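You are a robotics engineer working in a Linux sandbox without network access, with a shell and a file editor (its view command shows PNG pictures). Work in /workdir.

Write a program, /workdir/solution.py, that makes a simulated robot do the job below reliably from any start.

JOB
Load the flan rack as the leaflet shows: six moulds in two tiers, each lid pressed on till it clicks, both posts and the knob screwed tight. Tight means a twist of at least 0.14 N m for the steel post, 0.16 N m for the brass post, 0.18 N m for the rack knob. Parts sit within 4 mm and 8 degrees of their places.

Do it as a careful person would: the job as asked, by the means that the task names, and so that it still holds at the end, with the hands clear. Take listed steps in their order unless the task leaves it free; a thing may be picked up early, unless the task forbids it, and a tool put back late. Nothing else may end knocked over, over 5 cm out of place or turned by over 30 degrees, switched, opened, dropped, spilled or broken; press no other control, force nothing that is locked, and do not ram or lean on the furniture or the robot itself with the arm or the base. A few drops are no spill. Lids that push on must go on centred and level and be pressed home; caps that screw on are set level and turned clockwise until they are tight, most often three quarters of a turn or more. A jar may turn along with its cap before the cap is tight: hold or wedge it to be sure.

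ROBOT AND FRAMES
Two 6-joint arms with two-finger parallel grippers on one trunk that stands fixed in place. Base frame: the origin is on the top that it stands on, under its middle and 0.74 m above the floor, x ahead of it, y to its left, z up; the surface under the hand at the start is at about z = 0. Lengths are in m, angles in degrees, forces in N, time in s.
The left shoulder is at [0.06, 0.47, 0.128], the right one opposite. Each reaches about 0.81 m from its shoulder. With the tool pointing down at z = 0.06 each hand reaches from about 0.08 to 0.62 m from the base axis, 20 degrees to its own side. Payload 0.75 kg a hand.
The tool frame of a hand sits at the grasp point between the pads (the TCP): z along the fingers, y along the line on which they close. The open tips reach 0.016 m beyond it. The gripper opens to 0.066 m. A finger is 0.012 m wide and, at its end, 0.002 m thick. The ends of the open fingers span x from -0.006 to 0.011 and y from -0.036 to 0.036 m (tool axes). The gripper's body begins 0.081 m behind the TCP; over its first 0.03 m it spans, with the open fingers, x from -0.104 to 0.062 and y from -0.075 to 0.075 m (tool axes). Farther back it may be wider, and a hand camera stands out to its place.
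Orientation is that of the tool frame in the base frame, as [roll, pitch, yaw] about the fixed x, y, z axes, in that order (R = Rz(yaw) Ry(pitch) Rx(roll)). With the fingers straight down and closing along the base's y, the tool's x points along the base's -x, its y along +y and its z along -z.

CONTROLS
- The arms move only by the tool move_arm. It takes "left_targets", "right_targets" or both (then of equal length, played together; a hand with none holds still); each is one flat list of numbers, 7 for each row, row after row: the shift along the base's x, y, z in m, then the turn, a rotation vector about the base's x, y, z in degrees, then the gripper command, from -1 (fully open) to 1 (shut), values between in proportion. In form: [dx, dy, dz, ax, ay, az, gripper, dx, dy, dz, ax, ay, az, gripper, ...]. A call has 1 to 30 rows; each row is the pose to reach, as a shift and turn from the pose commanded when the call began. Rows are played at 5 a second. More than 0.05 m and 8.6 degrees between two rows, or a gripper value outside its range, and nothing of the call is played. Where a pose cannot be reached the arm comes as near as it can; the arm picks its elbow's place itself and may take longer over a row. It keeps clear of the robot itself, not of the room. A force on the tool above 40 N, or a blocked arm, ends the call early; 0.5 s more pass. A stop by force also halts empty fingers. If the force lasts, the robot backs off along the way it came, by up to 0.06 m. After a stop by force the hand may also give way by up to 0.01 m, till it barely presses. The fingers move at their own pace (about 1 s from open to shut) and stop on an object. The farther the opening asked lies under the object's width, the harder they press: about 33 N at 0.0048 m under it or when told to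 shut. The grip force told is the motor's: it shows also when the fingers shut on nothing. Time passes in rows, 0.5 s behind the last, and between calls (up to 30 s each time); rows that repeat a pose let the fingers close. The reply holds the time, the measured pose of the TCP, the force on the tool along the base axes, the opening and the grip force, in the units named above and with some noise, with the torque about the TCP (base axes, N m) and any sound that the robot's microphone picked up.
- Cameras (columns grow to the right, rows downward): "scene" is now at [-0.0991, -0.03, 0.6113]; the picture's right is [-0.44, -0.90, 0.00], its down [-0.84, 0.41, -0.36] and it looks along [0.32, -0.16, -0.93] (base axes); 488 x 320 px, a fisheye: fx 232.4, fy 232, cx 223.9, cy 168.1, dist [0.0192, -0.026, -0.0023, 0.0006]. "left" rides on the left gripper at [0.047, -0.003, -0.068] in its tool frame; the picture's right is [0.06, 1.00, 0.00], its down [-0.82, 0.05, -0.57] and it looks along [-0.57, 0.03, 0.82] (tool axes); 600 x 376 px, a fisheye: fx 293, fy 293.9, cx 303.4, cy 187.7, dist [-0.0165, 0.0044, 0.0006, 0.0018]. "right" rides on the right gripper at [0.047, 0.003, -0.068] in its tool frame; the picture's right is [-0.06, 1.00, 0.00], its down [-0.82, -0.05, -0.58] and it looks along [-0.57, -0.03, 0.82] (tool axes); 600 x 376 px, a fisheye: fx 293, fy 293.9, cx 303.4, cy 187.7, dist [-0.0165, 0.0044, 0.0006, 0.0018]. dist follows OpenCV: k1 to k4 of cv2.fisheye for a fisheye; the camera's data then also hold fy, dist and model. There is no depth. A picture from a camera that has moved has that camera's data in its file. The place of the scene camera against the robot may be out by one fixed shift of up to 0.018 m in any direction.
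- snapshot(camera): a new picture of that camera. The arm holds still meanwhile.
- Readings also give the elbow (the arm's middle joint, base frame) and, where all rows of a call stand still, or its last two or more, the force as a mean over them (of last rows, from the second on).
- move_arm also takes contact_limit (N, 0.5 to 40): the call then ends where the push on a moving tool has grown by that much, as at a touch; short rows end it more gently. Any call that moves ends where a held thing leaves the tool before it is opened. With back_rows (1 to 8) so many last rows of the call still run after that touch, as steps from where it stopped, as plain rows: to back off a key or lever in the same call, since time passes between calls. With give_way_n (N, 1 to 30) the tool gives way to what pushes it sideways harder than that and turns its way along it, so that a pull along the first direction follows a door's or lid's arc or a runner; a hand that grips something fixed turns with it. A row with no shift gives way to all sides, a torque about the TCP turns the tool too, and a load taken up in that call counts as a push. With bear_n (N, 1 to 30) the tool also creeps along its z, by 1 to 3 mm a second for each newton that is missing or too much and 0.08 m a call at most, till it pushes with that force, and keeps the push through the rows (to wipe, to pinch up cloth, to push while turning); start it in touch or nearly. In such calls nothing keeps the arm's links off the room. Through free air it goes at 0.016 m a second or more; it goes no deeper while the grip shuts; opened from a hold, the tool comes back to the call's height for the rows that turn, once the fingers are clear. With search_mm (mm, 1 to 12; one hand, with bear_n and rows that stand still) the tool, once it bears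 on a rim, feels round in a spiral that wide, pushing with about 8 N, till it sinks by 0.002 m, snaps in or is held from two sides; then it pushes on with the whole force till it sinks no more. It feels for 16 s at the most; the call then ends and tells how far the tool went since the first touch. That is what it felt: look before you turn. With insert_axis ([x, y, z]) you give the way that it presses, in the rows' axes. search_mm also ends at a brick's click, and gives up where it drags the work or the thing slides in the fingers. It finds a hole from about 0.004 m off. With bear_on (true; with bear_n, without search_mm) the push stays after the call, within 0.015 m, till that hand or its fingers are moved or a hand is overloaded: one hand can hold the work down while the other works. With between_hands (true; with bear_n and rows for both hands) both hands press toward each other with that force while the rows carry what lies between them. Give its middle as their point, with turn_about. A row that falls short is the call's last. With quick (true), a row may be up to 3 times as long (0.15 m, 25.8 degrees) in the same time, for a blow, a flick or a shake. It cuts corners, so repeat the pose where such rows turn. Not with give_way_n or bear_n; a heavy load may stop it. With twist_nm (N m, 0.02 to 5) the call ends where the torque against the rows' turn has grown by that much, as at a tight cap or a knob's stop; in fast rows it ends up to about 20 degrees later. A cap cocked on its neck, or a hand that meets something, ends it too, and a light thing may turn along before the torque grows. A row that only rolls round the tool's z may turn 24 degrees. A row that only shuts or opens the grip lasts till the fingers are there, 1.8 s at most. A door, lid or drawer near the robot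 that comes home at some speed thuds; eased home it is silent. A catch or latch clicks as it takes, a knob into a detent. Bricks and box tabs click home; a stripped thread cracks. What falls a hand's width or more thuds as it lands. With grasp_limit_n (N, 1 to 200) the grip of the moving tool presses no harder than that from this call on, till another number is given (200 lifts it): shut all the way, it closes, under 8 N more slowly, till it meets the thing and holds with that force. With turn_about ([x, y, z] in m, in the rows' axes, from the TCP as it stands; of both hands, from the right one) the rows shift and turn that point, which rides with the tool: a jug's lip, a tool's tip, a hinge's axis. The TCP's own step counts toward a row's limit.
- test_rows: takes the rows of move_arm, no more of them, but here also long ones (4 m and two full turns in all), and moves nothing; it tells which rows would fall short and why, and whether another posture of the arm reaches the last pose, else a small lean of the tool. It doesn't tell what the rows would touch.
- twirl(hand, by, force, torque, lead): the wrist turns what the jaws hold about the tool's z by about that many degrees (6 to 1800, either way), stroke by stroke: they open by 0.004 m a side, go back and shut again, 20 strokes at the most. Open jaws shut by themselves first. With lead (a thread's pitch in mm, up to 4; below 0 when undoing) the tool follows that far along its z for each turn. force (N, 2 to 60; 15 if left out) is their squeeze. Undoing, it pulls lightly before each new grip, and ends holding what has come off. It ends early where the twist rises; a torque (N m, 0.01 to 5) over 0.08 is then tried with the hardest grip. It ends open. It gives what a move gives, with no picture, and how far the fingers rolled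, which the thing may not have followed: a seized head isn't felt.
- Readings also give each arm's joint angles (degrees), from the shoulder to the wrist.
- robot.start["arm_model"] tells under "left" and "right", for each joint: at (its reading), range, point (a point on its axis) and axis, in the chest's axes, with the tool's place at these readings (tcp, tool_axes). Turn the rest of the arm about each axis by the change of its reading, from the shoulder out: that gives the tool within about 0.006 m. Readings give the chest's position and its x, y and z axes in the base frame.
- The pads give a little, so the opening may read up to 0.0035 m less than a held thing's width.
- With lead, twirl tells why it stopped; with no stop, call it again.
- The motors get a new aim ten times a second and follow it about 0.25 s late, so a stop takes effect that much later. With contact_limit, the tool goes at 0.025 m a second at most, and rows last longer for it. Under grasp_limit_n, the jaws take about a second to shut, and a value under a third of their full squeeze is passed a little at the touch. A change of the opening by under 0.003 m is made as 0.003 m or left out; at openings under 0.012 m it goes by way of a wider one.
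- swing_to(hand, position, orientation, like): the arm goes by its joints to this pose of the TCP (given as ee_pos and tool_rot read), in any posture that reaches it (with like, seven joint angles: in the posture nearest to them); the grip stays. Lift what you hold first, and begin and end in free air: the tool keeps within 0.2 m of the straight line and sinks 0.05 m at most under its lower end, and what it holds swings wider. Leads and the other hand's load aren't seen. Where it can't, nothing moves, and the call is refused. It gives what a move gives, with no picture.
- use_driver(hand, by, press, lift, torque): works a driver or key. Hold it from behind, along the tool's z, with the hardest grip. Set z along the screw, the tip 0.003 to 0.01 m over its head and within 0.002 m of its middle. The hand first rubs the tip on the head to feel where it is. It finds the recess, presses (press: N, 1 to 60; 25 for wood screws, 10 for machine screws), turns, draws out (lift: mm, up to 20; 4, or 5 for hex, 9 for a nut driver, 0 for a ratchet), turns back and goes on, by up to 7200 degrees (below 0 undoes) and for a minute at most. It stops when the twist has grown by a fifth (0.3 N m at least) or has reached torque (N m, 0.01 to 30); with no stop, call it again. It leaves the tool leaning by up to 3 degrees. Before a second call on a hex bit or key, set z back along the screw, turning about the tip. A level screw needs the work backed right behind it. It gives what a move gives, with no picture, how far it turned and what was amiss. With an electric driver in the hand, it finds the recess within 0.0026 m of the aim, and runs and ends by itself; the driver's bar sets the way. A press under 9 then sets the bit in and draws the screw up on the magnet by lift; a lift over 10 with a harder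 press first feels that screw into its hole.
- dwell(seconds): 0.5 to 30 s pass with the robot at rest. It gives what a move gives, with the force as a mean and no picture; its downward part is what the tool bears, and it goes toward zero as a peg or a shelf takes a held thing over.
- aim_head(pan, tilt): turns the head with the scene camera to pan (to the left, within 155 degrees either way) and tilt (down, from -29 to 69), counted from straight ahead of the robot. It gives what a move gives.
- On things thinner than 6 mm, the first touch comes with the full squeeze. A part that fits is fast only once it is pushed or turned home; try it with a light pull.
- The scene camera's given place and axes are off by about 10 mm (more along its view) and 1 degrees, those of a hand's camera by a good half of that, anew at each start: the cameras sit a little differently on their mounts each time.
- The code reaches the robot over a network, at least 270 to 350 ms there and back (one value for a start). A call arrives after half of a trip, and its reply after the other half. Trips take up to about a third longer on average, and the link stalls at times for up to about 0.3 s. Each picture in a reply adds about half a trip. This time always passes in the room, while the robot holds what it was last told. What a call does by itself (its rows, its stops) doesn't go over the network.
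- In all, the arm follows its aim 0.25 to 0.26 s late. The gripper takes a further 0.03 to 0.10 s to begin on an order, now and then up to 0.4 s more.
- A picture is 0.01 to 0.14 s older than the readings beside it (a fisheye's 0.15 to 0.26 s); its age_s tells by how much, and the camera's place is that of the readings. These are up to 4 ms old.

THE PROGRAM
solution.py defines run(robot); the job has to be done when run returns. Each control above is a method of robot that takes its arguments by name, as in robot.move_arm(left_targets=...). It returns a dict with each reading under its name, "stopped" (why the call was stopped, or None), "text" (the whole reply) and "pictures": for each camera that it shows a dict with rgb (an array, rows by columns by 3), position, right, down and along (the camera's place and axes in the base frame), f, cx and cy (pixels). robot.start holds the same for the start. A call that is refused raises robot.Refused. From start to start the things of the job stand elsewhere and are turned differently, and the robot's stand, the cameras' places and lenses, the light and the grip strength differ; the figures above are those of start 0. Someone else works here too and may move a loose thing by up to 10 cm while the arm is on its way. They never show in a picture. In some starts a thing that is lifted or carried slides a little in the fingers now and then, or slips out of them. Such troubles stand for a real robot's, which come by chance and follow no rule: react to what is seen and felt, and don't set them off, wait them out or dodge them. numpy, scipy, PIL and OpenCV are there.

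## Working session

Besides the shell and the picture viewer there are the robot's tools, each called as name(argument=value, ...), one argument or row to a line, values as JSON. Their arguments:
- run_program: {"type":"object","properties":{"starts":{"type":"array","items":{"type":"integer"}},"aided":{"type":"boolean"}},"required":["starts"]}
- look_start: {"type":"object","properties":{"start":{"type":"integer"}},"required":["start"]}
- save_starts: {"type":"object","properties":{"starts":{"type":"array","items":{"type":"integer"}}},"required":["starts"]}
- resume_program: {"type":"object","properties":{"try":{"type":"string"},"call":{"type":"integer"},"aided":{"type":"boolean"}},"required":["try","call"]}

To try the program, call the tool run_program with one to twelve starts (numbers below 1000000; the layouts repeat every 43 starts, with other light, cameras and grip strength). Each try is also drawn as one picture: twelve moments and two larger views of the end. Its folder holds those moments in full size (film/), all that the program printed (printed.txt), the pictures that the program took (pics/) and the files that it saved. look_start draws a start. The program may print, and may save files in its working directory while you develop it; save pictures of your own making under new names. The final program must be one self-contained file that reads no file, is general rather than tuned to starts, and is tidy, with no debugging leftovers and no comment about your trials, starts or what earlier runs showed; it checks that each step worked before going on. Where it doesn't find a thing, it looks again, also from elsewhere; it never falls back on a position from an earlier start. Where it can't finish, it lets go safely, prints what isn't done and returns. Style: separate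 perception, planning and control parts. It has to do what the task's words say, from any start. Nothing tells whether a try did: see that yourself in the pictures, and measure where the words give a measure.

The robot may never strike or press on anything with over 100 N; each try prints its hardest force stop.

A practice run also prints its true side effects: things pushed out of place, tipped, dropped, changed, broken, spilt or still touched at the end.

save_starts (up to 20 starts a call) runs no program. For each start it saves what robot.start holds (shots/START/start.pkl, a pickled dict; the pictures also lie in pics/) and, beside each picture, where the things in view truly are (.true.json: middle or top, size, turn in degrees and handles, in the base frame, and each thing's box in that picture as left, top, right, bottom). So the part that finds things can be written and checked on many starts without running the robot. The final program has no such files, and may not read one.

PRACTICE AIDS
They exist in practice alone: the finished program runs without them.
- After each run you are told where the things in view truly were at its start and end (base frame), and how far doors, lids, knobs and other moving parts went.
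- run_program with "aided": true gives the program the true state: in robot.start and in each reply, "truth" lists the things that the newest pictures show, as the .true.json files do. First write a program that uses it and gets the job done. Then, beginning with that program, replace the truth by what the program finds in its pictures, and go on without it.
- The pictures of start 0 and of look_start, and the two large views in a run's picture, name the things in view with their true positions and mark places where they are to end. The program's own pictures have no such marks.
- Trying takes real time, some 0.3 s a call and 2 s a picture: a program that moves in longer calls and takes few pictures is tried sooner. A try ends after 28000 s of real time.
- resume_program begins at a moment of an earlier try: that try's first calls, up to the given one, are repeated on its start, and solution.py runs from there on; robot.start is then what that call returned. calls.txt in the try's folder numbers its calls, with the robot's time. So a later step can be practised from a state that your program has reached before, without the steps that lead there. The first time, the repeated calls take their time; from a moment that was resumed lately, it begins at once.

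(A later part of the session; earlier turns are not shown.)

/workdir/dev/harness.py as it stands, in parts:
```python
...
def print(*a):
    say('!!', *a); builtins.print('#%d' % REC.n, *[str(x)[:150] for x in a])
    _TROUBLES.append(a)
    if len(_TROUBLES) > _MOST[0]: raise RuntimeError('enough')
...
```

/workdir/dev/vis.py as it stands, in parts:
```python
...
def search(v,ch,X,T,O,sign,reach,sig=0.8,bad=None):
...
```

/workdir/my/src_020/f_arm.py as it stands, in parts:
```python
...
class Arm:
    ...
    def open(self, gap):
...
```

```bash
cd /workdir && cat src/e_plan.py; cat my/shelf.py my/t.sh; ls runs | tail -20
```

```text
# ======================================================================================
# Planning
# ======================================================================================
# Obstacles are upright cylinders, one to a row: x, y, radius, top, and how much they count.
# A Move is the way in which one arm takes a thing to a target: grasp is the tool's pose in the
# thing's frame, and turn is by how much the thing ends turned against the target's frame.
Move = namedtuple('Move', 'cost arm thing grasp turn')
COMFORT = 13 * MM
HOVER = 14 * MM
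STAGING_COST, SHUNNING_COST = 45, 200
TRUNK = np.array([[0, 0, TRUNK_RADIUS + 5 * MM, 1.0, 1]])


def part_obstacles(things):
    return np.reshape([[x, y, radius, z + radius * np.sin(tilt_of(frame)), 1]
                       for frame, radius, low, high in solids_of(things)
                       for x, y, z in apply(frame, np.linspace(high * UP, low * UP, 5 if lies(frame) else 1))], (-1, 5))


def ground_obstacles(ground):
    """Foreign things are of unknown height: they are taken to rise steeply from their outline."""
    depth, places = depth_in(ground.foreign)[::8, ::8], TABLE.points[::8, ::8]
    keep = (depth > 6 * MM) & (depth < 0.16) & (flat_distance(places.T, (0, 0)).T > TRUNK_RADIUS + 40 * MM)
    rows = np.ones(keep.sum())
    return np.vstack([TRUNK, np.c_[places[keep][:, :2], 9 * MM * rows, np.maximum(1.75 * depth[keep], 0.11), 0.1 * rows]])


def hand_points(gap):
    """Points round the wrist, and on the underside of the fingers, the gripper's body, its outrigger and its camera."""
    points = [40 * MM * heading(np.arange(8) * 45 * DEG) - height * UP for height in (0.13, 0.17, 0.21)]
    for side in (1, -1):
        front, back, outer_back, outer_front = finger_corners(gap, side, np.arange(0, 97, 8) * MM)
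        points += [front, back, *np.linspace(outer_back, outer_front, 4)]
    for first, last, half, z in ((-40, 40, 75, -81), (-110, -50, 35, -95), (34, 64, 17, -62)):
        xs, ys = np.linspace(first, last, (last - first) // 14 + 2), np.linspace(-half, half, half // 7 + 2)
        points.append(np.array(list(product(xs, ys, [z]))) * MM)
    return np.vstack(points)


def load_points(kind, hold):
    return apply(hold, np.vstack([radius * heading(np.arange(0, 2 * np.pi, 12 * MM / max(radius, 15 * MM))) + end * UP
                                  for radius, *ends in kind.solids for end in ends]))


def spacings(tools, points, obstacles, margin):
    """For each pose, point and nearby obstacle: how far beside and how far above it the point is."""
    at = (points @ tools[:, :3, :3].transpose(0, 2, 1) + tools[:, None, :3, 3]).astype(np.float32)
    away = np.linalg.norm(tools[:, None, :2, 3] - obstacles[:, :2], axis=2).min(0) - obstacles[:, 2]
    widest = np.linalg.norm(at[..., :2] - tools[:, None, :2, 3], axis=2).max()
    near = obstacles[(away < widest + margin) & (obstacles[:, 3] + margin > at[..., 2].min())].astype(np.float32)
    beside = np.hypot(at[..., 0, None] - near[:, 0], at[..., 1, None] - near[:, 1]) - near[:, 2]
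    return beside, at[..., 2, None] - near[:, 3], near[:, 4]


def lift_needed(tools, points, obstacles, margin):
    beside, above, _ = spacings(tools, points, obstacles, margin + 5 * MM)
    return np.where(beside < margin, margin + 5 * MM - above, 0).max((1, 2), initial=0)


def pose_costs(kin, tools, points, obstacles, rise):
    """How awkward it is to work at each pose: crowded, stretched or twisted; infinite if out of reach."""
    spare = kin.longest - np.maximum(kin.stretch(tools), kin.stretch(pose(rise * UP) @ tools))
    rolls = np.abs([kin.roll(tool) for tool in tools])
    wrists = (tools @ kin.wrist)[:, :2] - kin.shoulder[:2]
    nearest = np.clip(-wrists @ kin.shoulder[:2] / (wrists ** 2).sum(1), 0, 1)[:, None] * wrists + kin.shoulder[:2]
    usable = (spare > 2 * MM) & (rolls < 150 * DEG) & (np.linalg.norm(nearest, axis=1) > TRUNK_RADIUS + 50 * MM)
    strains = np.maximum(np.abs(kin.bends(tools) - 68 * DEG) - 36 * DEG, 0)
    costs = 0.1 * (np.maximum(22 * MM - spare, 0) / MM) ** 2 + (rolls / (30 * DEG)) ** 2 + (strains / (2 * DEG)) ** 2
    usable &= strains < 16 * DEG
    costs[~usable] = np.inf
    if usable.any():
        beside, above, weights = spacings(tools[usable], points, obstacles, COMFORT)
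        costs[usable] += (np.maximum(COMFORT - np.maximum(beside, above).min(1), 0) / MM) ** 2 @ weights
    return costs


def resemblance(tools, others):
    """For each pose, how many of the others are much like it."""
    others = np.reshape(others, (-1, 4, 4))
    near = np.linalg.norm(tools[:, None, :3, 3] - others[:, :3, 3], axis=2) < 20 * MM
    return (near & (np.einsum('aij,bij->ab', tools[:, :3, :3], others[:, :3, :3]) > 1 + 2 * np.cos(25 * DEG))).sum(1)


def grasp_of(kind, yaw, lean):
    """The tool's pose in the part's frame. What is to be screwed is taken on the wrist's axis."""
    rotation, tip = tool_rotation(yaw, lean), TIP * [not kind.twist, 1, 1]
    return pose((kind.tips + 6 * MM * abs(np.sin(lean))) * UP - rotation @ tip, rotation)


def plan_righting(arm, thing, target, obstacles):
    """The hand leans one way to take a lying thing, and the other way to stand it up."""
    kind, turns, moves = thing.kind, np.arange(36) * 10 * DEG, []
    points, pads = hand_points(kind.opening), TIP - 0.22 * kind.width * UP
    for rotation in (tool_rotation(0, kind.prone - 32 * DEG), tool_rotation(np.pi, 40 * DEG - kind.prone)):
        grasp = pose((kind.tips + 7 * MM) * UP - rotation @ pads, rotation)
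        take, puts = (thing.pose @ grasp)[None], np.array([turned(target, turn) @ grasp for turn in turns])
        costs = (pose_costs(arm.kin, take, points, obstacles, kind.tips + 22 * MM)
                 + pose_costs(arm.kin, puts, points, obstacles, kind.clear) + SHUNNING_COST * resemblance(take, arm.shunned))
        if np.isfinite(costs.min()):
            moves.append(Move(costs.min(), arm, thing, grasp, turns[costs.argmin()]))
    return cheapest(moves)


def plan_move(arm, thing, target, obstacles, into_seat):
    """The least awkward way for this arm to take the thing to the target; None if there is none."""
    if lies(thing.pose):
        return plan_righting(arm, thing, target, obstacles)
    kind, yaws = thing.kind, np.arange(36) * 10 * DEG
    points, alike = hand_points(kind.opening), max(round(kind.period / (10 * DEG)), 1)
    rise = max(kind.clear, kind.entry + 6 * MM if into_seat else 0)
    most = 0 if into_seat and kind.twist else kind.lean
    best = None
    for lean in sorted(span(most, 4 * DEG), key=abs):
        extra = abs(lean) / DEG * (3 if lean > 0 else 4)
        if lean < -16.1 * DEG or (best and extra >= best.cost):
            continue
        grasps = np.array([grasp_of(kind, yaw, lean) for yaw in yaws])
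        take, put = (pose_costs(arm.kin, frame @ grasps, points, obstacles, height).reshape(-1, alike)
                     for frame, height in ((thing.pose, kind.clear + 15 * MM), (target, rise)))
        take += SHUNNING_COST * resemblance(thing.pose @ grasps, arm.shunned).reshape(-1, alike)
        costs = take.min(0) + put.min(0) + extra
        k = costs.argmin()
        if costs[k] < (best.cost if best else np.inf):
            taken, laid = take[:, k].argmin() * alike + k, put[:, k].argmin() * alike + k
            best = Move(costs[k], arm, thing, grasps[taken], yaws[laid] - yaws[taken])
    return best


def cheapest(moves):
    return min(filter(None, moves), key=lambda move: move.cost, default=None)


def free_spots(ground, things, kind, centres, within):
    """Some roomy places on the bare table, within this distance of all the centres if may be."""
    room = depth_in(ground.wood) + 20 * MM
    for x, y, radius, top, _ in np.vstack([TRUNK, part_obstacles(things)]):
        room = np.minimum(room, TABLE.distances((x, y)) - radius - min(top, 0.15) / 4)
    too_far = np.max([np.maximum(TABLE.distances(centre) - within, 0) for centre in centres], axis=0)
    usable = (depth_in(ground.wood) > kind.radius + 8 * MM) & (room > kind.radius + 5 * MM)
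    return [upright(spot) for spot in peaks(usable * (1 + np.minimum(room, 0.075) - too_far), TABLE, 30 * MM, 6, 0)]


def viewpoint(kin, thing, tool, obstacles):
    """A pose from which the camera sees the thing well, turned like the given one if it can be."""
    kind, azimuth = thing.kind, kin.azimuth(thing.position)
    ahead = TIP + [-0.25 * kind.radius, 0, max(35 * MM, 1.25 * kind.radius)]
    for rotation in [tool[:3, :3]] + [tool_rotation(azimuth, lean * DEG) for lean in range(0, 50, 8)]:
        view = pose(thing.extent[1] - rotation @ ahead, rotation)
        view = raised(view, lift_needed(view[None], hand_points(FULL_GAP), obstacles, 6 * MM)[0])
        if kin.stretch(view) < kin.longest - 3 * MM and abs(kin.roll(view)) < 160 * DEG:
            return view
    raise Trouble('there is no place from which to see the %s' % kind.name)


def between(kin, start, end, pace, bulge=0.0, split=1):
    """Poses one row apart from start to end, easing off at the end; split divides each row.

    The hand turns the way round that the wrist allows; bulge bends the way to the left.
    """
    turn = kin.roll(end) - kin.roll(start) + wrap(kin.azimuth(end @ kin.wrist) - kin.azimuth(start @ kin.wrist))
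    shift = end[:3, 3] - start[:3, 3]
    rest = rotvec(rot(-turn * UP) @ end[:3, :3] @ start[:3, :3].T)
    side = np.cross(UP, shift) / (np.hypot(*shift[:2]) + 1e-9)
    count = int(np.ceil(max(np.hypot(np.linalg.norm(shift), np.pi * bulge) / pace,
                            np.hypot(turn / 6.5, np.linalg.norm(rest) / 5) / DEG, 1e-3)))
    parts = np.r_[np.arange(count), [count - 0.4, count - 0.1] if count > 1 else [], count] / count
    parts = np.interp(np.arange((len(parts) - 1) * split + 1) / split, np.arange(len(parts)), parts)
    return np.array([pose(start[:3, 3] + part * shift + bulge * np.sin(np.pi * part) * side,
                          rot(part * turn * UP) @ rot(part * rest) @ start[:3, :3]) for part in parts])


def route(kin, start, goal, points, obstacles, pace=28 * MM):
    """Poses that lead up, over or round the obstacles as low as may be, and down to the goal."""
    bulges = (0, 0.05, -0.05, 0.1, -0.1, 0.15, -0.15) if flat_distance(start[:3, 3], goal[:3, 3]) > 0.06 else (0,)
    for margin in (15 * MM, 9 * MM, 4 * MM, MM):
        best, best_cost = None, np.inf
        for bulge in bulges:
            if 2 * abs(bulge) > best_cost:
                break
            fine = between(kin, start, goal, pace, bulge, split=3)
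            lifts = lift_needed(fine, points, obstacles, margin)
            tools, rows = fine[::3], np.arange(len(fine[::3]))
            needs = tools[:, 2, 3] + maximum_filter1d(lifts, 5)[::3]
            heights = (needs - pace * np.abs(rows[:, None] - rows)).max(1)
            heights = np.minimum(np.maximum.accumulate(heights), np.maximum.accumulate(heights[::-1])[::-1])
            cost = 2 * abs(bulge) + 4 * (heights.max() - tools[:, 2, 3].max())
            tools[:, 2, 3] = heights
            if cost < best_cost and kin.stretch(tools).max() < kin.longest:
                best, best_cost = tools, cost
        if best is not None:
            return [*between(kin, start, best[0], pace)[1:], *best[1:], *between(kin, best[-1], goal, pace)[1:]]
    raise Trouble('there is no way past the things on the table')


def waypoints(start, goal):
    """A hand that is to turn first comes near upright, and leans far over only once it has arrived."""
    if np.linalg.norm(step_between(start, goal)[3:]) < 20 * DEG:
        return [goal]
    return [pose(tool[:3, 3], tool_rotation(tool_yaw(tool), -0.35 * np.arcsin(tool[2, 0])))
            for tool in (start, goal) if tilt_of(-tool) > 36 * DEG] + [goal]


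def overview_poses(kin, variant):
    """Poses from which a hand's camera sees its half of the table; each variant has others."""
    side = np.sign(kin.shoulder[1])
    ahead, outward, turn = [(0, 0, 0), (0.025, 0.02, -8), (-0.01, -0.02, 8)][variant % 3]
    return [pose([x + ahead, side * (y + outward), 0.25], tool_rotation(side * (yaw + turn) * DEG, lean * DEG))
            for x, y, yaw, lean in ((0.33, 0.4, 0, 0), (0.42, 0.3, 0, 8), (0.35, 0.1, 0, 10), (0.25, 0.09, 0, 0),
                                    (0.28, 0.25, 0, 0), (0.17, 0.17, 0, -8), (0.13, 0.23, -165, -4),
                                    (0.11, 0.31, 0, -12), (0.2, 0.42, 0, 0))]


def calibration_poses(kin, place):
    rotations = [tool_rotation(kin.azimuth(place) + yaw * DEG, lean * DEG)
                 for yaw, lean in ((0, 8), (70, 0), (0, -10), (-70, 0), (0, 20))]
    return [pose(place + BASE_TOP * UP - rotation @ [-25 * MM, 0, 0.13], rotation) for rotation in rotations]


def park_pose(kin):
    return pose([0.22, 0.37 * np.sign(kin.shoulder[1]), 0.24], tool_rotation(0))
import sys; sys.path.insert(0,'/workdir/my')
from v import load
import numpy as np,re
np.set_printoptions(precision=0,suppress=True,linewidth=200,sign=' ')
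run,a,b=sys.argv[1],int(sys.argv[2]),int(sys.argv[3]); name=sys.argv[4] if len(sys.argv)>4 else 'rack shelf'
L,C=load(run); tr={}
for l in open('/workdir/runs/%s/trace.txt'%run):
    m=re.match(r'#(\d+)\s+(dip|settle|sight\w*|press|release)(.*)',l)
    if m: tr[int(m[1])]=m[2]+re.sub(' +',' ',m[3])[:34]
for n in range(a,b):
    if n not in tr and '-a' not in sys.argv: continue
    T={t['name']:t for t in C[n]['r'].get('truth',[])}; s,p=T.get(name),T.get('flan rack base') or T.get('steel post')
    side='left' if 'left_targets' in C[n]['kw'] else 'right'
    if s and p: print(n,(np.array(s['centre'])-p['centre'])[:2]*1e3,'z %.0f'%(s['foot_top_z'][0]*1e3),'tilt',s['tilt'],'yaw',s['yaw'],'base',np.array(p['centre'][:2])*1e3,'F',np.array(C[n]['r'].get(side+'_contact_force',[])),tr.get(n,''))
# t.sh RUN FROM TO : trace between two calls, rolls folded
awk -v a=$2 -v b=$3 '{n=substr($1,2)+0} n>=a&&n<=b' /workdir/runs/$1/trace.txt | awk '/ roll /{printf "%s%s/%s ", (r?"":"      "), $3,$5; r=1; next} {if(r)print ""; r=0; print}' | sed 's/  */ /g; s/\[ /[/g' | cut -c1-${4:-200}
013_start16
013_start3
014_start16
014_start3
015_start16
015_start3
016_start3
017_start1
017_start2
017_start3
017_start4
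017_start6
017_start8
018_start7
018_start8
018_start9
019_start10
019_start11
020_start11
020_start12
```

```bash
cd /workdir && sh my/t.sh 020_start11 395 500 170; python my/shelf.py 020_start11 400 486
```

```text
#401 settle n 6 [0.3 0.3] z 0.03 tilt [-0.1 0. ] elbow 115
#403 shut gap 21.10 N 33.80
#404 took left shelf at [409.1 286.1 6.4] lean 12 yaw 11 cost 43 true [406. 282.] z 26.0 tilt 0 yaw -90.0
#406 sight_held shelf shot 406 sup 0.64 128 d [-0.2 0.3 -0.3] [0.1 -0.2 0.1]
#410 settle n 3 [0.3 0.4] z 4.02 tilt [-0.4 -0.2] elbow 42
#411 dip -11.02 [-0.9 1.5] z 0.52 n 1 bias -1.25
#412 dip 4.48 [-0. 0.6] z 8.88 n 1 bias -1.25
#413 settle n 1 [-0.3 -0. ] z 9.53 tilt [-0.9 -0.3] elbow 42
#415 dip -16.53 [0.4 -0.9] z -1.28 n 2 bias -0.85
#416 dip 6.28 [-0.4 0.8] z 3.12 n 1 bias -0.85
#422 settle n 6 [-0.5 0.5] z 3.62 tilt [-0.3 -0.4] elbow 42
#423 dip -10.62 [-0.3 -0.6] z -1.08 n 1 bias -0.85
#425 dip 6.08 [-0.1 -1.7] z 12.24 n 2 bias -1.25
#430 settle n 5 [-0. -0.2] z 13.14 tilt [-1.3 -0.2] elbow 42
#432 dip -20.14 [0.9 0.9] z -2.88 n 2 bias -0.77
#433 dip 7.88 [0.7 0.6] z 5.03 n 1 bias -0.77
#434 settle n 1 [-0.1 -0.1] z 4.13 tilt [-0.3 0.1] elbow 42
#435 dip -11.13 [-1.2 1.3] z 0.52 n 1 bias -0.77
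#436 dip 4.48 [-0.8 0.5] z 7.13 n 1 bias -0.77
#438 settle n 2 [0.2 0.4] z 7.64 tilt [-1.1 -0.5] elbow 42
#439 dip -14.64 [-0. 0.1] z -1.47 n 1 bias -0.77
#441 dip 6.47 [0.7 -0.2] z 12.55 n 2 bias -1.14
#445 settle n 4 [0.2 0.2] z 9.63 tilt [-0.9 -0.7] elbow 43
#447 dip -16.63 [0.1 0.2] z 0.22 n 2 bias -0.74
#448 dip 4.78 [-0.5 0.8] z 6.12 n 1 bias -0.74
#454 settle n 6 [-0.7 0.7] z 8.04 tilt [-1.1 -0.1] elbow 43
#455 dip -15.04 [-0.4 1.4] z -2.38 n 1 bias -0.74
#457 dip 7.38 [0.3 0.2] z 10.14 n 2 bias -0.98
#459 sight_held shelf shot 459 sup 0.72 144 d [0. 0. 0.1] [-0.1 0. -0.3]
#462 settle n 2 [-0.1 -0.2] z 11.01 tilt [-0.9 -0.7] elbow 42
#463 dip -18.01 [0.9 -0.7] z -0.15 n 1 bias -0.61
#465 dip 5.15 [0.4 -0.1] z 7.41 n 2 bias -1.01
#465 settle n 0 [0.3 -0. ] z 7.41 tilt [-0.6 -0.7] elbow 42
#466 dip -14.41 [0.4 -0. ] z -1.81 n 1 bias -1.01
#467 dip 6.81 [0.6 -0.2] z 7.61 n 1 bias -1.01
#470 settle n 3 [0.3 0.6] z 8.00 tilt [-0.4 -1.3] elbow 42
#472 dip -15.00 [0.7 -0.5] z 0.29 n 2 bias -0.61
#473 dip 4.71 [1. -0.6] z 2.90 n 1 bias -0.61
#479 settle n 6 [1. -1.8] z 3.21 tilt [-0.7 -0.1] elbow 42
#480 dip -10.21 [1.3 0.2] z -3.70 n 1 bias -0.61
#482 press 3 moved [-0.6 0.1 0.1] lean 12 lid-mould [-45. -139.] z -8 tilt 0/0
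#482 lowered [-0.1 -0.2 0.5] [] 
#482 release: foot [301.9 -69.5 83. ] tilt 0.1 q [65.7 43.9 46.5 2.9 78.1 -13.2] true [295. -72.] z 82.0 tilt 0 yaw 168.0 r 0.0 ang 31.0 dyaw -11.0 base [295. -72.] 179.0
#487 sight shelf shot 487 sup 0.85 319 d [0.3 -0.4 0.3] [0. 0.1 -12.5]
#490 settle n 1 [-0.3 0.4] z 9.58 tilt [0.4 0.1] elbow 42
#491 settle n 0 [0.1 -0.4] z -1.71 tilt [-0. -0.1] elbow 45
#493 shut gap 21.10 N 32.50
#497 press 3 moved [0.1 -0.3 -0.1] lean 13 lid-mould [-45. -139.] z -8 tilt 0/0
#497 lowered [-0. -0.4 2. ] [] 
#497 release: foot [302. -69.9 84.6] tilt 0.6 q [65.8 43.2 48. 2.9 76.7 -13.5] true [295. -73.] z 82.0 tilt 0 yaw -179.0 r 1.0 ang -59.0 dyaw 2.0 base [295. -72.] 179.0
401 [ 111.  354.] z 6 tilt 0 yaw -90.0 base [295. -72.] F [-0.  2.  0.] settle n 6 [ 0.3 0.3] z 0.03 tilt [-0.1 
406 [-1.  0.] z 120 tilt 0 yaw -179.0 base [295. -72.] F [] sight_held shelf shot 406 sup 0.64 128 d [-0
410 [ 0.  0.] z 109 tilt 0 yaw -179.0 base [295. -72.] F [  4. -10.  -3.] settle n 3 [ 0.3 0.4] z 4.02 tilt [-0.4 
411 [-1.  1.] z 105 tilt 0 yaw -179.0 base [295. -72.] F [-6. 14. -4.] dip -11.02 [-0.9 1.5] z 0.52 n 1 bias
412 [ 0.  0.] z 114 tilt 1 yaw -179.0 base [295. -72.] F [ 4. -9. -4.] dip 4.48 [-0. 0.6] z 8.88 n 1 bias -1
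413 [-1.  0.] z 113 tilt 1 yaw -179.0 base [295. -72.] F [-1.  3. -6.] settle n 1 [-0.3 -0. ] z 9.53 tilt [-0.9
415 [ 0. -1.] z 104 tilt 0 yaw -179.0 base [295. -72.] F [ 2. -4.  0.] dip -16.53 [ 0.4 -0.9] z -1.28 n 2 bi
416 [-1.  1.] z 108 tilt 0 yaw -179.0 base [295. -72.] F [ 4. -8. -6.] dip 6.28 [-0.4 0.8] z 3.12 n 1 bias -
422 [ 1.  0.] z 108 tilt 0 yaw -179.0 base [295. -72.] F [ 2. -3. -4.] settle n 6 [-0.5 0.5] z 3.62 tilt [-0.3 
423 [ 0. -1.] z 104 tilt 0 yaw -179.0 base [295. -72.] F [-4.  8. -3.] dip -10.62 [-0.3 -0.6] z -1.08 n 1 bi
425 [ 1. -2.] z 114 tilt 2 yaw -179.0 base [295. -72.] F [  9. -20.   1.] dip 6.08 [-0.1 -1.7] z 12.24 n 2 bias
430 [-2. -1.] z 117 tilt 1 yaw -179.0 base [295. -72.] F [  6. -12.   1.] settle n 5 [-0. -0.2] z 13.14 tilt [-1.3
432 [-1.  1.] z 102 tilt 1 yaw -179.0 base [295. -72.] F [-7. 15. -6.] dip -20.14 [ 0.9 0.9] z -2.88 n 2 bia
433 [-1.  0.] z 109 tilt 1 yaw -179.0 base [295. -72.] F [  8. -15.  -3.] dip 7.88 [ 0.7 0.6] z 5.03 n 1 bias -
434 [-1.  1.] z 109 tilt 0 yaw -179.0 base [295. -72.] F [  7. -17.  -0.] settle n 1 [-0.1 -0.1] z 4.13 tilt [-0.3
435 [-2.  2.] z 105 tilt 1 yaw -179.0 base [295. -72.] F [-4. 10. -1.] dip -11.13 [-1.2 1.3] z 0.52 n 1 bias
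436 [-2.  1.] z 112 tilt 1 yaw -179.0 base [295. -72.] F [  8. -17.  -1.] dip 4.48 [-0.8 0.5] z 7.13 n 1 bias -
438 [ 1. -1.] z 111 tilt 1 yaw -179.0 base [295. -72.] F [-0. -0. -3.] settle n 2 [ 0.2 0.4] z 7.64 tilt [-1.1 
439 [ 0. -1.] z 103 tilt 1 yaw -179.0 base [295. -72.] F [-2.  4. -1.] dip -14.64 [-0. 0.1] z -1.47 n 1 bias
441 [ 1. -2.] z 114 tilt 2 yaw -179.0 base [295. -72.] F [ 10. -20.   1.] dip 6.47 [ 0.7 -0.2] z 12.55 n 2 bias
445 [ 0.  1.] z 113 tilt 1 yaw -179.0 base [295. -72.] F [  4. -10.  -2.] settle n 4 [ 0.2 0.2] z 9.63 tilt [-0.9 
447 [ 0.  1.] z 105 tilt 0 yaw -179.0 base [295. -72.] F [-7. 14. -4.] dip -16.63 [ 0.1 0.2] z 0.22 n 2 bias
448 [ 0.  2.] z 111 tilt 1 yaw -179.0 base [295. -72.] F [  5. -10.  -4.] dip 4.78 [-0.5 0.8] z 6.12 n 1 bias -
454 [-2. -1.] z 112 tilt 1 yaw -179.0 base [295. -72.] F [ 2. -1. -3.] settle n 6 [-0.7 0.7] z 8.04 tilt [-1.1 
455 [-1.  0.] z 103 tilt 0 yaw -179.0 base [295. -72.] F [-7. 17. -6.] dip -15.04 [-0.4 1.4] z -2.38 n 1 bia
457 [-1. -1.] z 114 tilt 1 yaw -179.0 base [295. -72.] F [  6. -15.  -2.] dip 7.38 [ 0.3 0.2] z 10.14 n 2 bias 
459 [-1.  1.] z 125 tilt 0 yaw -179.0 base [295. -72.] F [] sight_held shelf shot 459 sup 0.72 144 d [ 0
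462 [ 0. -1.] z 114 tilt 1 yaw -179.0 base [295. -72.] F [-3.  9. -8.] settle n 2 [-0.1 -0.2] z 11.01 tilt [-0.
463 [ 0. -1.] z 104 tilt 1 yaw -180.0 base [295. -72.] F [ 3. -6.  5.] dip -18.01 [ 0.9 -0.7] z -0.15 n 1 bi
465 [ 0.  0.] z 112 tilt 1 yaw -180.0 base [295. -72.] F [ 2. -5. -6.] settle n 0 [ 0.3 -0. ] z 7.41 tilt [-0.6
466 [ 0.  0.] z 102 tilt 1 yaw -180.0 base [295. -72.] F [-6. 14. -6.] dip -14.41 [ 0.4 -0. ] z -1.81 n 1 bi
467 [ 0. -1.] z 112 tilt 1 yaw -180.0 base [295. -72.] F [  7. -16.  -3.] dip 6.81 [ 0.6 -0.2] z 7.61 n 1 bias 
470 [ 2.  0.] z 111 tilt 1 yaw -180.0 base [295. -72.] F [-0.  3. -6.] settle n 3 [ 0.3 0.6] z 8.00 tilt [-0.4 
472 [ 2.  0.] z 104 tilt 1 yaw 179.0 base [295. -72.] F [-7. 14. -4.] dip -15.00 [ 0.7 -0.5] z 0.29 n 2 bia
473 [ 2. -1.] z 106 tilt 1 yaw 179.0 base [295. -72.] F [  8. -18.  -1.] dip 4.71 [ 1. -0.6] z 2.90 n 1 bias -
479 [-2. -2.] z 108 tilt 1 yaw 179.0 base [295. -72.] F [  7. -15.   0.] settle n 6 [ 1. -1.8] z 3.21 tilt [-0.7 
480 [-1.  0.] z 99 tilt 1 yaw 179.0 base [295. -72.] F [-5. 12. -4.] dip -10.21 [ 1.3 0.2] z -3.70 n 1 bia
482 [ 0.  0.] z 82 tilt 0 yaw 168.0 base [295. -72.] F [-2.  5. -6.] release: foot [301.9 -69.5 83. ] tilt 0.1
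```

```bash
cd /workdir && cat > my/dips.py <<'E'
import sys,re,glob
for run in sys.argv[1:]:
  for d in sorted(glob.glob('/workdir/runs/%s*'%run)):
    out={};cur=None;elb=None
    for l in open(d+'/trace.txt'):
        m=re.search(r'took (\w+) (\w+)',l)
        if m: cur=[m[1][0],[],None]; out.setdefault(m[2],[]).append(cur)
        m=re.search(r'settle .* elbow (\d+)',l)
        if m: elb=m[1]
        m=re.search(r'dip (-[\d.]+) .* z (-?[\d.]+) n (\d)',l)
        if m and cur: cur[1].append('%.0f%s'%(float(m[2]),"'"*(int(m[3])-1))); cur[2]=elb
        if 'lowered' in l and cur: cur[1].append('|')
    print(d.split('/')[-1])
    for k,v in out.items():
        if k!='lid': print('   ',k,' ; '.join('%s%s: %s'%(c[0],c[2],' '.join(c[1])) for c in v if c[1]))
E
python my/dips.py 017 018 020
```

```text
017_start1
    mould l43: -3 -4 | ; r89: -7 | ; l48: -6 -7 | ; l43: -2 -1 -3 -6' -6 | ; r83: -6 -6 | ; l38: -6' -6 |
    steel r78: -4 -7 |
    shelf l44: -1 -3' |
    brass r69: -5 -8 |
    cover r62: -4 |
    knob r60: 0 -4 |
017_start2
    mould l46: -4 -7 | ; l64: -6 -6 | ; l42: -3 -4 | ; r60: -4 -4 | ; l54: -5 -6 | ; r89: -6 -6 |
    steel r78: -7 |
    shelf l42: -6' |
    brass r69: -7 |
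    cover r61: -7 |
    knob r60: 0 -3 |
017_start3
    mould r69: -8 | ; r80: -6 -6 | ; l45: -4 -7 | ; r42: -4 -7 | ; r74: -6 -6 | ; l39: -3 -6 -6 |
    steel r65: -8 |
    shelf r58: -6 |
    brass r55: -3 -4 |
    cover r41: -5 |
    knob r39: -4 |
017_start4
    mould r77: -6 -7 | ; r107: -8 | ; r95: -6 -6 | ; r66: -5 -6 | ; r91: -6 -6 | ; r92: -4 -4 |
    steel r89: -7 |
    shelf l34: -1 2 -0' -9'' |
    brass r81: -5 -7 |
    cover 
017_start6
    mould r84: -6 -7 | ; l47: -3 -3' -7' | ; r91: -6 -6 | ; r58: -6 -7 | ; l45: -1 -2 -1 -3 -3 -4 | ; r84: -6 -6 |
    steel r72: -8 |
    shelf r66: -4 |
    brass r65: -1 0 -1 0 0 -2 -1 -1 -2 -0 -0' -0 -0 -0 -1 -0 1 -4' -5 |
    cover r52: -8 |
    knob r48: -0 -0 -0 -0 -0 -4 |
017_start8
    mould r97: -8 | ; l53: -4 -7 | ; l37: -2 -3 -1' -2 1 -2' -3 -0 -7 | ; r83: -5 -6 | ; l51: -2 -3 -5 -5 |
    steel r88: -8 |
    shelf l36: -1 2 -5'' |
    brass r81: -7 |
018_start7
    steel 
    brass 
    knob 
    mould 
    shelf 
018_start8
    steel 
    brass 
    knob 
    mould 
    shelf 
018_start9
    steel 
    brass 
    knob 
    mould 
020_start11
    mould r82: -5 -7 |
    steel r83: -6 -8 |
    shelf l42: 1 -1' -1 -3' 1 -1 0' -2 -0 -2 0' -4 | |
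    brass 
020_start12
    mould r97: -6 -6 |
    steel r102: -7 -8 |
    shelf l40: -3' -1 4 1 -2'' |
    brass r93: -7 |
    cover r85: -6 |
    knob r83: -4 |
```

```bash
cd /workdir && grep -n "took" runs/017_start6/trace.txt | cut -c1-120; sh my/t.sh 017_start6 $(grep "took right brass" runs/017_start6/trace.txt | cut -d' ' -f1 | tr -d '#') 2000 150 | head -90
```

```text
12:#71   took right mould at [ 301.3   97.1    3.9] lean 12 yaw 70 cost 48 true [ 297.   98.] z 24.0 tilt 0 yaw -90.0
31:#93   took left mould at [ 230.6  335.9    5.9] lean 0 yaw -40 cost 0 true [ 233.  339.] z 30.0 tilt 0 yaw -90.0
51:#119   took left mould at [ 230.3  245.8    5.5] lean 0 yaw -50 cost 0 true [ 234.  249.] z 31.0 tilt 1 yaw -90.0
62:#144   took right mould at [156.7  51.5  -2.5] lean 0 yaw 80 cost 0 true [ 154.   50.] z 17.0 tilt 1 yaw -120.0
81:#165   took right lid at [ 135.2 -194.6   -0.3] lean 0 yaw 70 cost 77 true [ 136. -193.] z 25.0 tilt 0 yaw -147.0
104:#194   took right lid at [ 382.9 -243.2    6.6] lean 0 yaw 40 cost 76 true [ 382. -241.] z 29.0 tilt 0 yaw -90.0
127:#224   took right lid at [ 229.6 -390.6    6.7] lean 0 yaw 30 cost 76 true [ 234. -389.] z 30.0 tilt 1 yaw -90.0
146:#253   took left steel post at [ 309.7  162.9    4.4] lean 0 yaw -50 cost 0 true [ 311.  167.] z 29.0 tilt 1 yaw -90
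157:#275   took right steel post at [ 155.    49.1    0.2] lean 0 yaw 80 cost 39 true [ 152.   50.] z 16.0 tilt 1 yaw -1
284:#448   took left shelf at [ 404.4  277.6    5.9] lean 0 yaw -29 cost 2 true [ 405.  282.] z 26.0 tilt 0 yaw -97.0
295:#469   took right shelf at [165.8 -92.7  -1. ] lean 0 yaw 78 cost 5 true [164. -95.] z 20.0 tilt 0 yaw -151.0
327:#549   took right brass post at [ 306.1 -309.9    5.6] lean 0 yaw 30 cost 0 
498:#794   took left mould at [ 230.2  156.     4.6] lean 0 yaw -60 cost 0 true [ 234.  160.] z 29.0 tilt 0 yaw -90.0
509:#816   took right mould at [155.4  51.1  -2.9] lean 0 yaw 80 cost 1 true [ 153.   52.] z 17.0 tilt 0 yaw -110.0
528:#849   took left mould at [ 373.4  138.6    5. ] lean 4 yaw -50 cost 14 true [ 376.  140.] z 27.0 tilt 0 yaw 72.0
557:#887   took left mould at [ 466.1   95.6    3.4] lean 0 yaw 0 cost 3 true [ 467.  100.] z 25.0 tilt 1 yaw -90.0
568:#908   took right mould at [155.5  52.2  -3. ] lean 0 yaw 80 cost 0 true [ 151.   51.] z 17.0 tilt 1 yaw -170.0
587:#932   took right lid at [ 296.9 -242.1    6.3] lean 0 yaw 40 cost 77 true [ 297. -241.] z 30.0 tilt 0 yaw -92.0
609:#957   took right lid at [ 229.3 -480.3    6.5] lean 4 yaw -0 cost 88 true [ 234. -480.] z 31.0 tilt 3 yaw -90.0
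632:#987   took right lid at [ 467.5 -244.7    7. ] lean 4 yaw -0 cost 91 true [ 467. -238.] z 27.0 tilt 1 yaw -90.0
670:#1062   took right cover at [ 400.8 -425.1    7.3] lean 0 yaw -15 cost 5 true [ 404. -421.] z 28.0 tilt 0 yaw -91.0
687:#1092   took right knob at [ 415.6 -304.1    7.6] lean 0 yaw 30 cost 0 
#549 took right brass post at [306.1 -309.9 5.6] lean 0 yaw 30 cost 0 
#551 sight_held brass post shot 551 sup 0.80 52 d [-0.2 -0.2 1. ] [-0. -0.4 -0. ]
#551 sight_rack rack shot 551 sup 0.79 141 d [0.3 0.1 0.2] [0.1 0. 0. ]
#558 settle n 6 [0.6 -0.5] z 5.84 tilt [0.8 -1.1] elbow 62
#559 dip -12.84 [0.7 -1.1] z -0.60 n 1 bias -0.86
#560 dip 5.60 [0.1 -1. ] z 11.39 n 1 bias -0.86
#566 settle n 6 [0.7 -0.2] z 11.18 tilt [1.6 -1.6] elbow 63
#567 dip -18.18 [-0.4 -0.1] z 0.01 n 1 bias -0.66
#568 dip 4.99 [-0.9 0. ] z 10.13 n 1 bias -0.66
#572 settle n 4 [0.2 0.1] z 10.77 tilt [1.7 -1.7] elbow 63
#573 dip -17.77 [0.1 -0.5] z -1.02 n 1 bias -0.66
#574 dip 6.02 [0.2 -1. ] z 8.98 n 1 bias -0.66
#580 settle n 6 [-0.7 0.7] z 9.99 tilt [1.8 -0.8] elbow 63
#581 dip -16.99 [1.1 0.1] z 0.42 n 1 bias -0.66
#582 dip 4.58 [0.9 -0.5] z 7.75 n 1 bias -0.66
#585 settle n 3 [0.1 -0.5] z 8.35 tilt [1.6 -1. ] elbow 63
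#586 dip -15.35 [0.1 0.4] z 0.04 n 1 bias -0.66
#587 dip 4.96 [-0.5 -0.9] z 7.39 n 1 bias -0.66
#593 settle n 6 [1.7 0.5] z 9.07 tilt [1.3 -1.7] elbow 62
#594 dip -16.07 [0.6 1.4] z -1.60 n 1 bias -0.66
#595 dip 6.60 [-0. 0.4] z 7.73 n 1 bias -0.66
#601 settle n 6 [-1. -1.1] z 8.25 tilt [1.5 -1.1] elbow 63
#602 dip -15.25 [-0.1 -0.2] z -0.78 n 1 bias -0.66
#603 dip 5.78 [-0. 0.2] z 10.51 n 1 bias -0.66
#609 settle n 6 [-0.7 0.2] z 10.87 tilt [1.4 -0.9] elbow 62
#610 dip -17.87 [-0.1 0.5] z -0.74 n 1 bias -0.66
#611 dip 5.74 [-0.4 -0.6] z 6.98 n 1 bias -0.66
#613 sight_held brass post shot 613 sup 0.66 44 d [-0.2 0.2 -0.1] [0.1 0.3 0. ]
#613 sight_rack rack shot 613 sup 0.81 146 d [-0.2 0.4 0.2] [0.1 0. 0. ]
#616 settle n 2 [-0.2 0.3] z 1.48 tilt [1. -0.1] elbow 62
#617 dip -8.48 [0.5 0.6] z -1.70 n 1 bias -0.64
#618 dip 6.70 [0.2 0.6] z 6.82 n 1 bias -0.64
#620 settle n 2 [-0.1 0.6] z 7.22 tilt [1.6 -0.5] elbow 62
#621 dip -14.22 [1.2 1.3] z -0.33 n 1 bias -0.64
#622 dip 5.33 [0.6 0.8] z 8.79 n 1 bias -0.64
#628 settle n 6 [1.3 0.6] z 9.40 tilt [1.6 -1.5] elbow 62
#630 dip -16.40 [0.5 -0.5] z -0.50 n 2 bias -0.24
#631 dip 5.50 [-0.7 -1.5] z 4.98 n 1 bias -0.24
#634 settle n 3 [0.5 -0. ] z 4.69 tilt [1.2 -0. ] elbow 62
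#635 dip -11.69 [-0.6 -1.2] z -0.01 n 1 bias -0.24
#636 dip 5.01 [0. 0.1] z 4.42 n 1 bias -0.24
#637 settle n 1 [0.2 -0.1] z 4.38 tilt [1.5 -0.1] elbow 62
#638 dip -11.38 [0.1 -0.2] z -0.38 n 1 bias -0.24
#639 dip 5.38 [-0.4 -0.5] z 5.97 n 1 bias -0.24
#645 settle n 6 [-0.1 -0.2] z 5.19 tilt [0.8 -0.7] elbow 62
#646 dip -12.19 [-0.3 0.2] z -0.45 n 1 bias -0.24
#647 dip 5.45 [-1. -0.6] z 4.23 n 1 bias -0.24
#652 settle n 5 [-0. -0.2] z 5.29 tilt [1.6 -0.8] elbow 62
#653 dip -12.29 [0.8 0.7] z -0.57 n 1 bias -0.24
#655 dip 5.57 [0.4 0.2] z 9.05 n 2 bias -0.61
#658 settle n 3 [0.6 0. ] z 9.11 tilt [1.1 -0.6] elbow 62
#659 dip -16.11 [0.7 -0.1] z -0.12 n 1 bias -0.61
#660 dip 5.12 [-0.2 -1.2] z 9.90 n 1 bias -0.61
#662 sight_held brass post shot 662 sup 0.74 50 d [0.1 0.6 -0.4] [-1.1 1.2 0. ]
#662 sight_rack rack shot 662 sup 0.85 161 d [0.5 0.5 -0.3] [-0. -0.1 0. ]
#665 settle n 2 [0.1 0.4] z 5.10 tilt [0.9 -0.8] elbow 65
#666 dip -12.10 [-0.1 0.5] z 0.62 n 1 bias -0.69
#667 dip 4.38 [-0.4 0.6] z 10.87 n 1 bias -0.69
#671 settle n 4 [-0. 0.1] z 11.26 tilt [1.3 -1.2] elbow 65
#673 dip -18.26 [0.3 -0.2] z -4.46 n 2 bias -0.25
#674 dip -3.54 [0.7 0.3] z -4.67 n 1 bias -0.25
#674 lowered [0.4 0.1 5.3] [] 
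#675 sight_held brass post shot 675 sup 0.62 42 d [0.1 -0. -0.5] [-0.2 0. -0. ]
#675 sight_rack rack shot 675 sup 0.78 140 d [-0.4 -0.9 0.1] [-0. 0.1 -0. ]
#675 on stud True [1.3 0.5 4.7] 
#676 === t 1180 cpu 74 tighten the brass post 9
 -102/-0.09 -102/-0.12 -102/-0.11 
#683 sight brass post shot 683 sup 0.80 89 d [0.9 -0.2 -1.6] [-0.2 -0.1 0. ]
#685 settle n 1 [0.2 0.3] z 1.27 tilt [0.4 -0.1] elbow 63
#687 shut gap 18.00 N 33.20
#687 regrip h 2.36 N 40 | plate true [350. -62.] z 82.0 tilt 0 yaw -171.0 r 1.0 ang 53.0 dyaw 2.0 base [350. -61.] -173.0
 60/0.16 60/0.12 60/0.11 60/0.13 60/0.17 23/0.15 
#693 wound 0.00 idle 0.12
 -108/-0.12 -108/-0.10 -108/-0.12 
#699 sight brass post shot 699 sup 0.67 74 d [0.3 0.2 -0.2] [-0.2 0.1 0. ]
#699 settle n 0 [-0. -0.5] z 1.91 tilt [0.1 -0.1] elbow 62
#701 shut gap 18.00 N 32.60
#701 regrip h 2.12 N 40 | plate true [350. -62.] z 82.0 tilt 0 yaw -171.0 r 1.0 ang 53.0 dyaw 2.0 base [350. -61.] -173.0
 60/0.11 60/0.16 60/0.14 60/0.13 60/0.09 23/0.13 
#707 wound 0.00 idle 0.12
 -108/-0.11 -108/-0.08 -108/-0.08 
#713 sight brass post shot 713 sup 0.68 75 d [-0. -0.2 -0.8] [-0.3 0.1 0. ]
#714 settle n 0 [0.2 0.2] z -0.96 tilt [-0. 0.1] elbow 62
#716 shut gap 18.00 N 32.80
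#716 regrip h 1.30 N 40 | plate true [350. -62.] z 82.0 tilt 0 yaw -171.0 r 1.0 ang 53.0 dyaw 2.0 base [350. -61.] -173.0
 20/0.09 20/0.14 20/0.14 20/0.15 20/0.15 20/0.14 20/0.11 20/0.13 20/0.12 20/0.10 20/0.12 20/0.14 20/0.11 20/0.14 20/0.08 20/0.13 4/0.16 
#733 wound 0.00 idle 0.12
 -108/-0.07 -108/-0.13 -108/-0.10 
#739 sight brass post shot 739 sup 0.75 82 d [-0.4 -0.4 -1.8] [-0.3 0.1 0. ]
#741 settle n 2 [0.5 -0.1] z 0.63 tilt [-0.2 0.2] elbow 62
```

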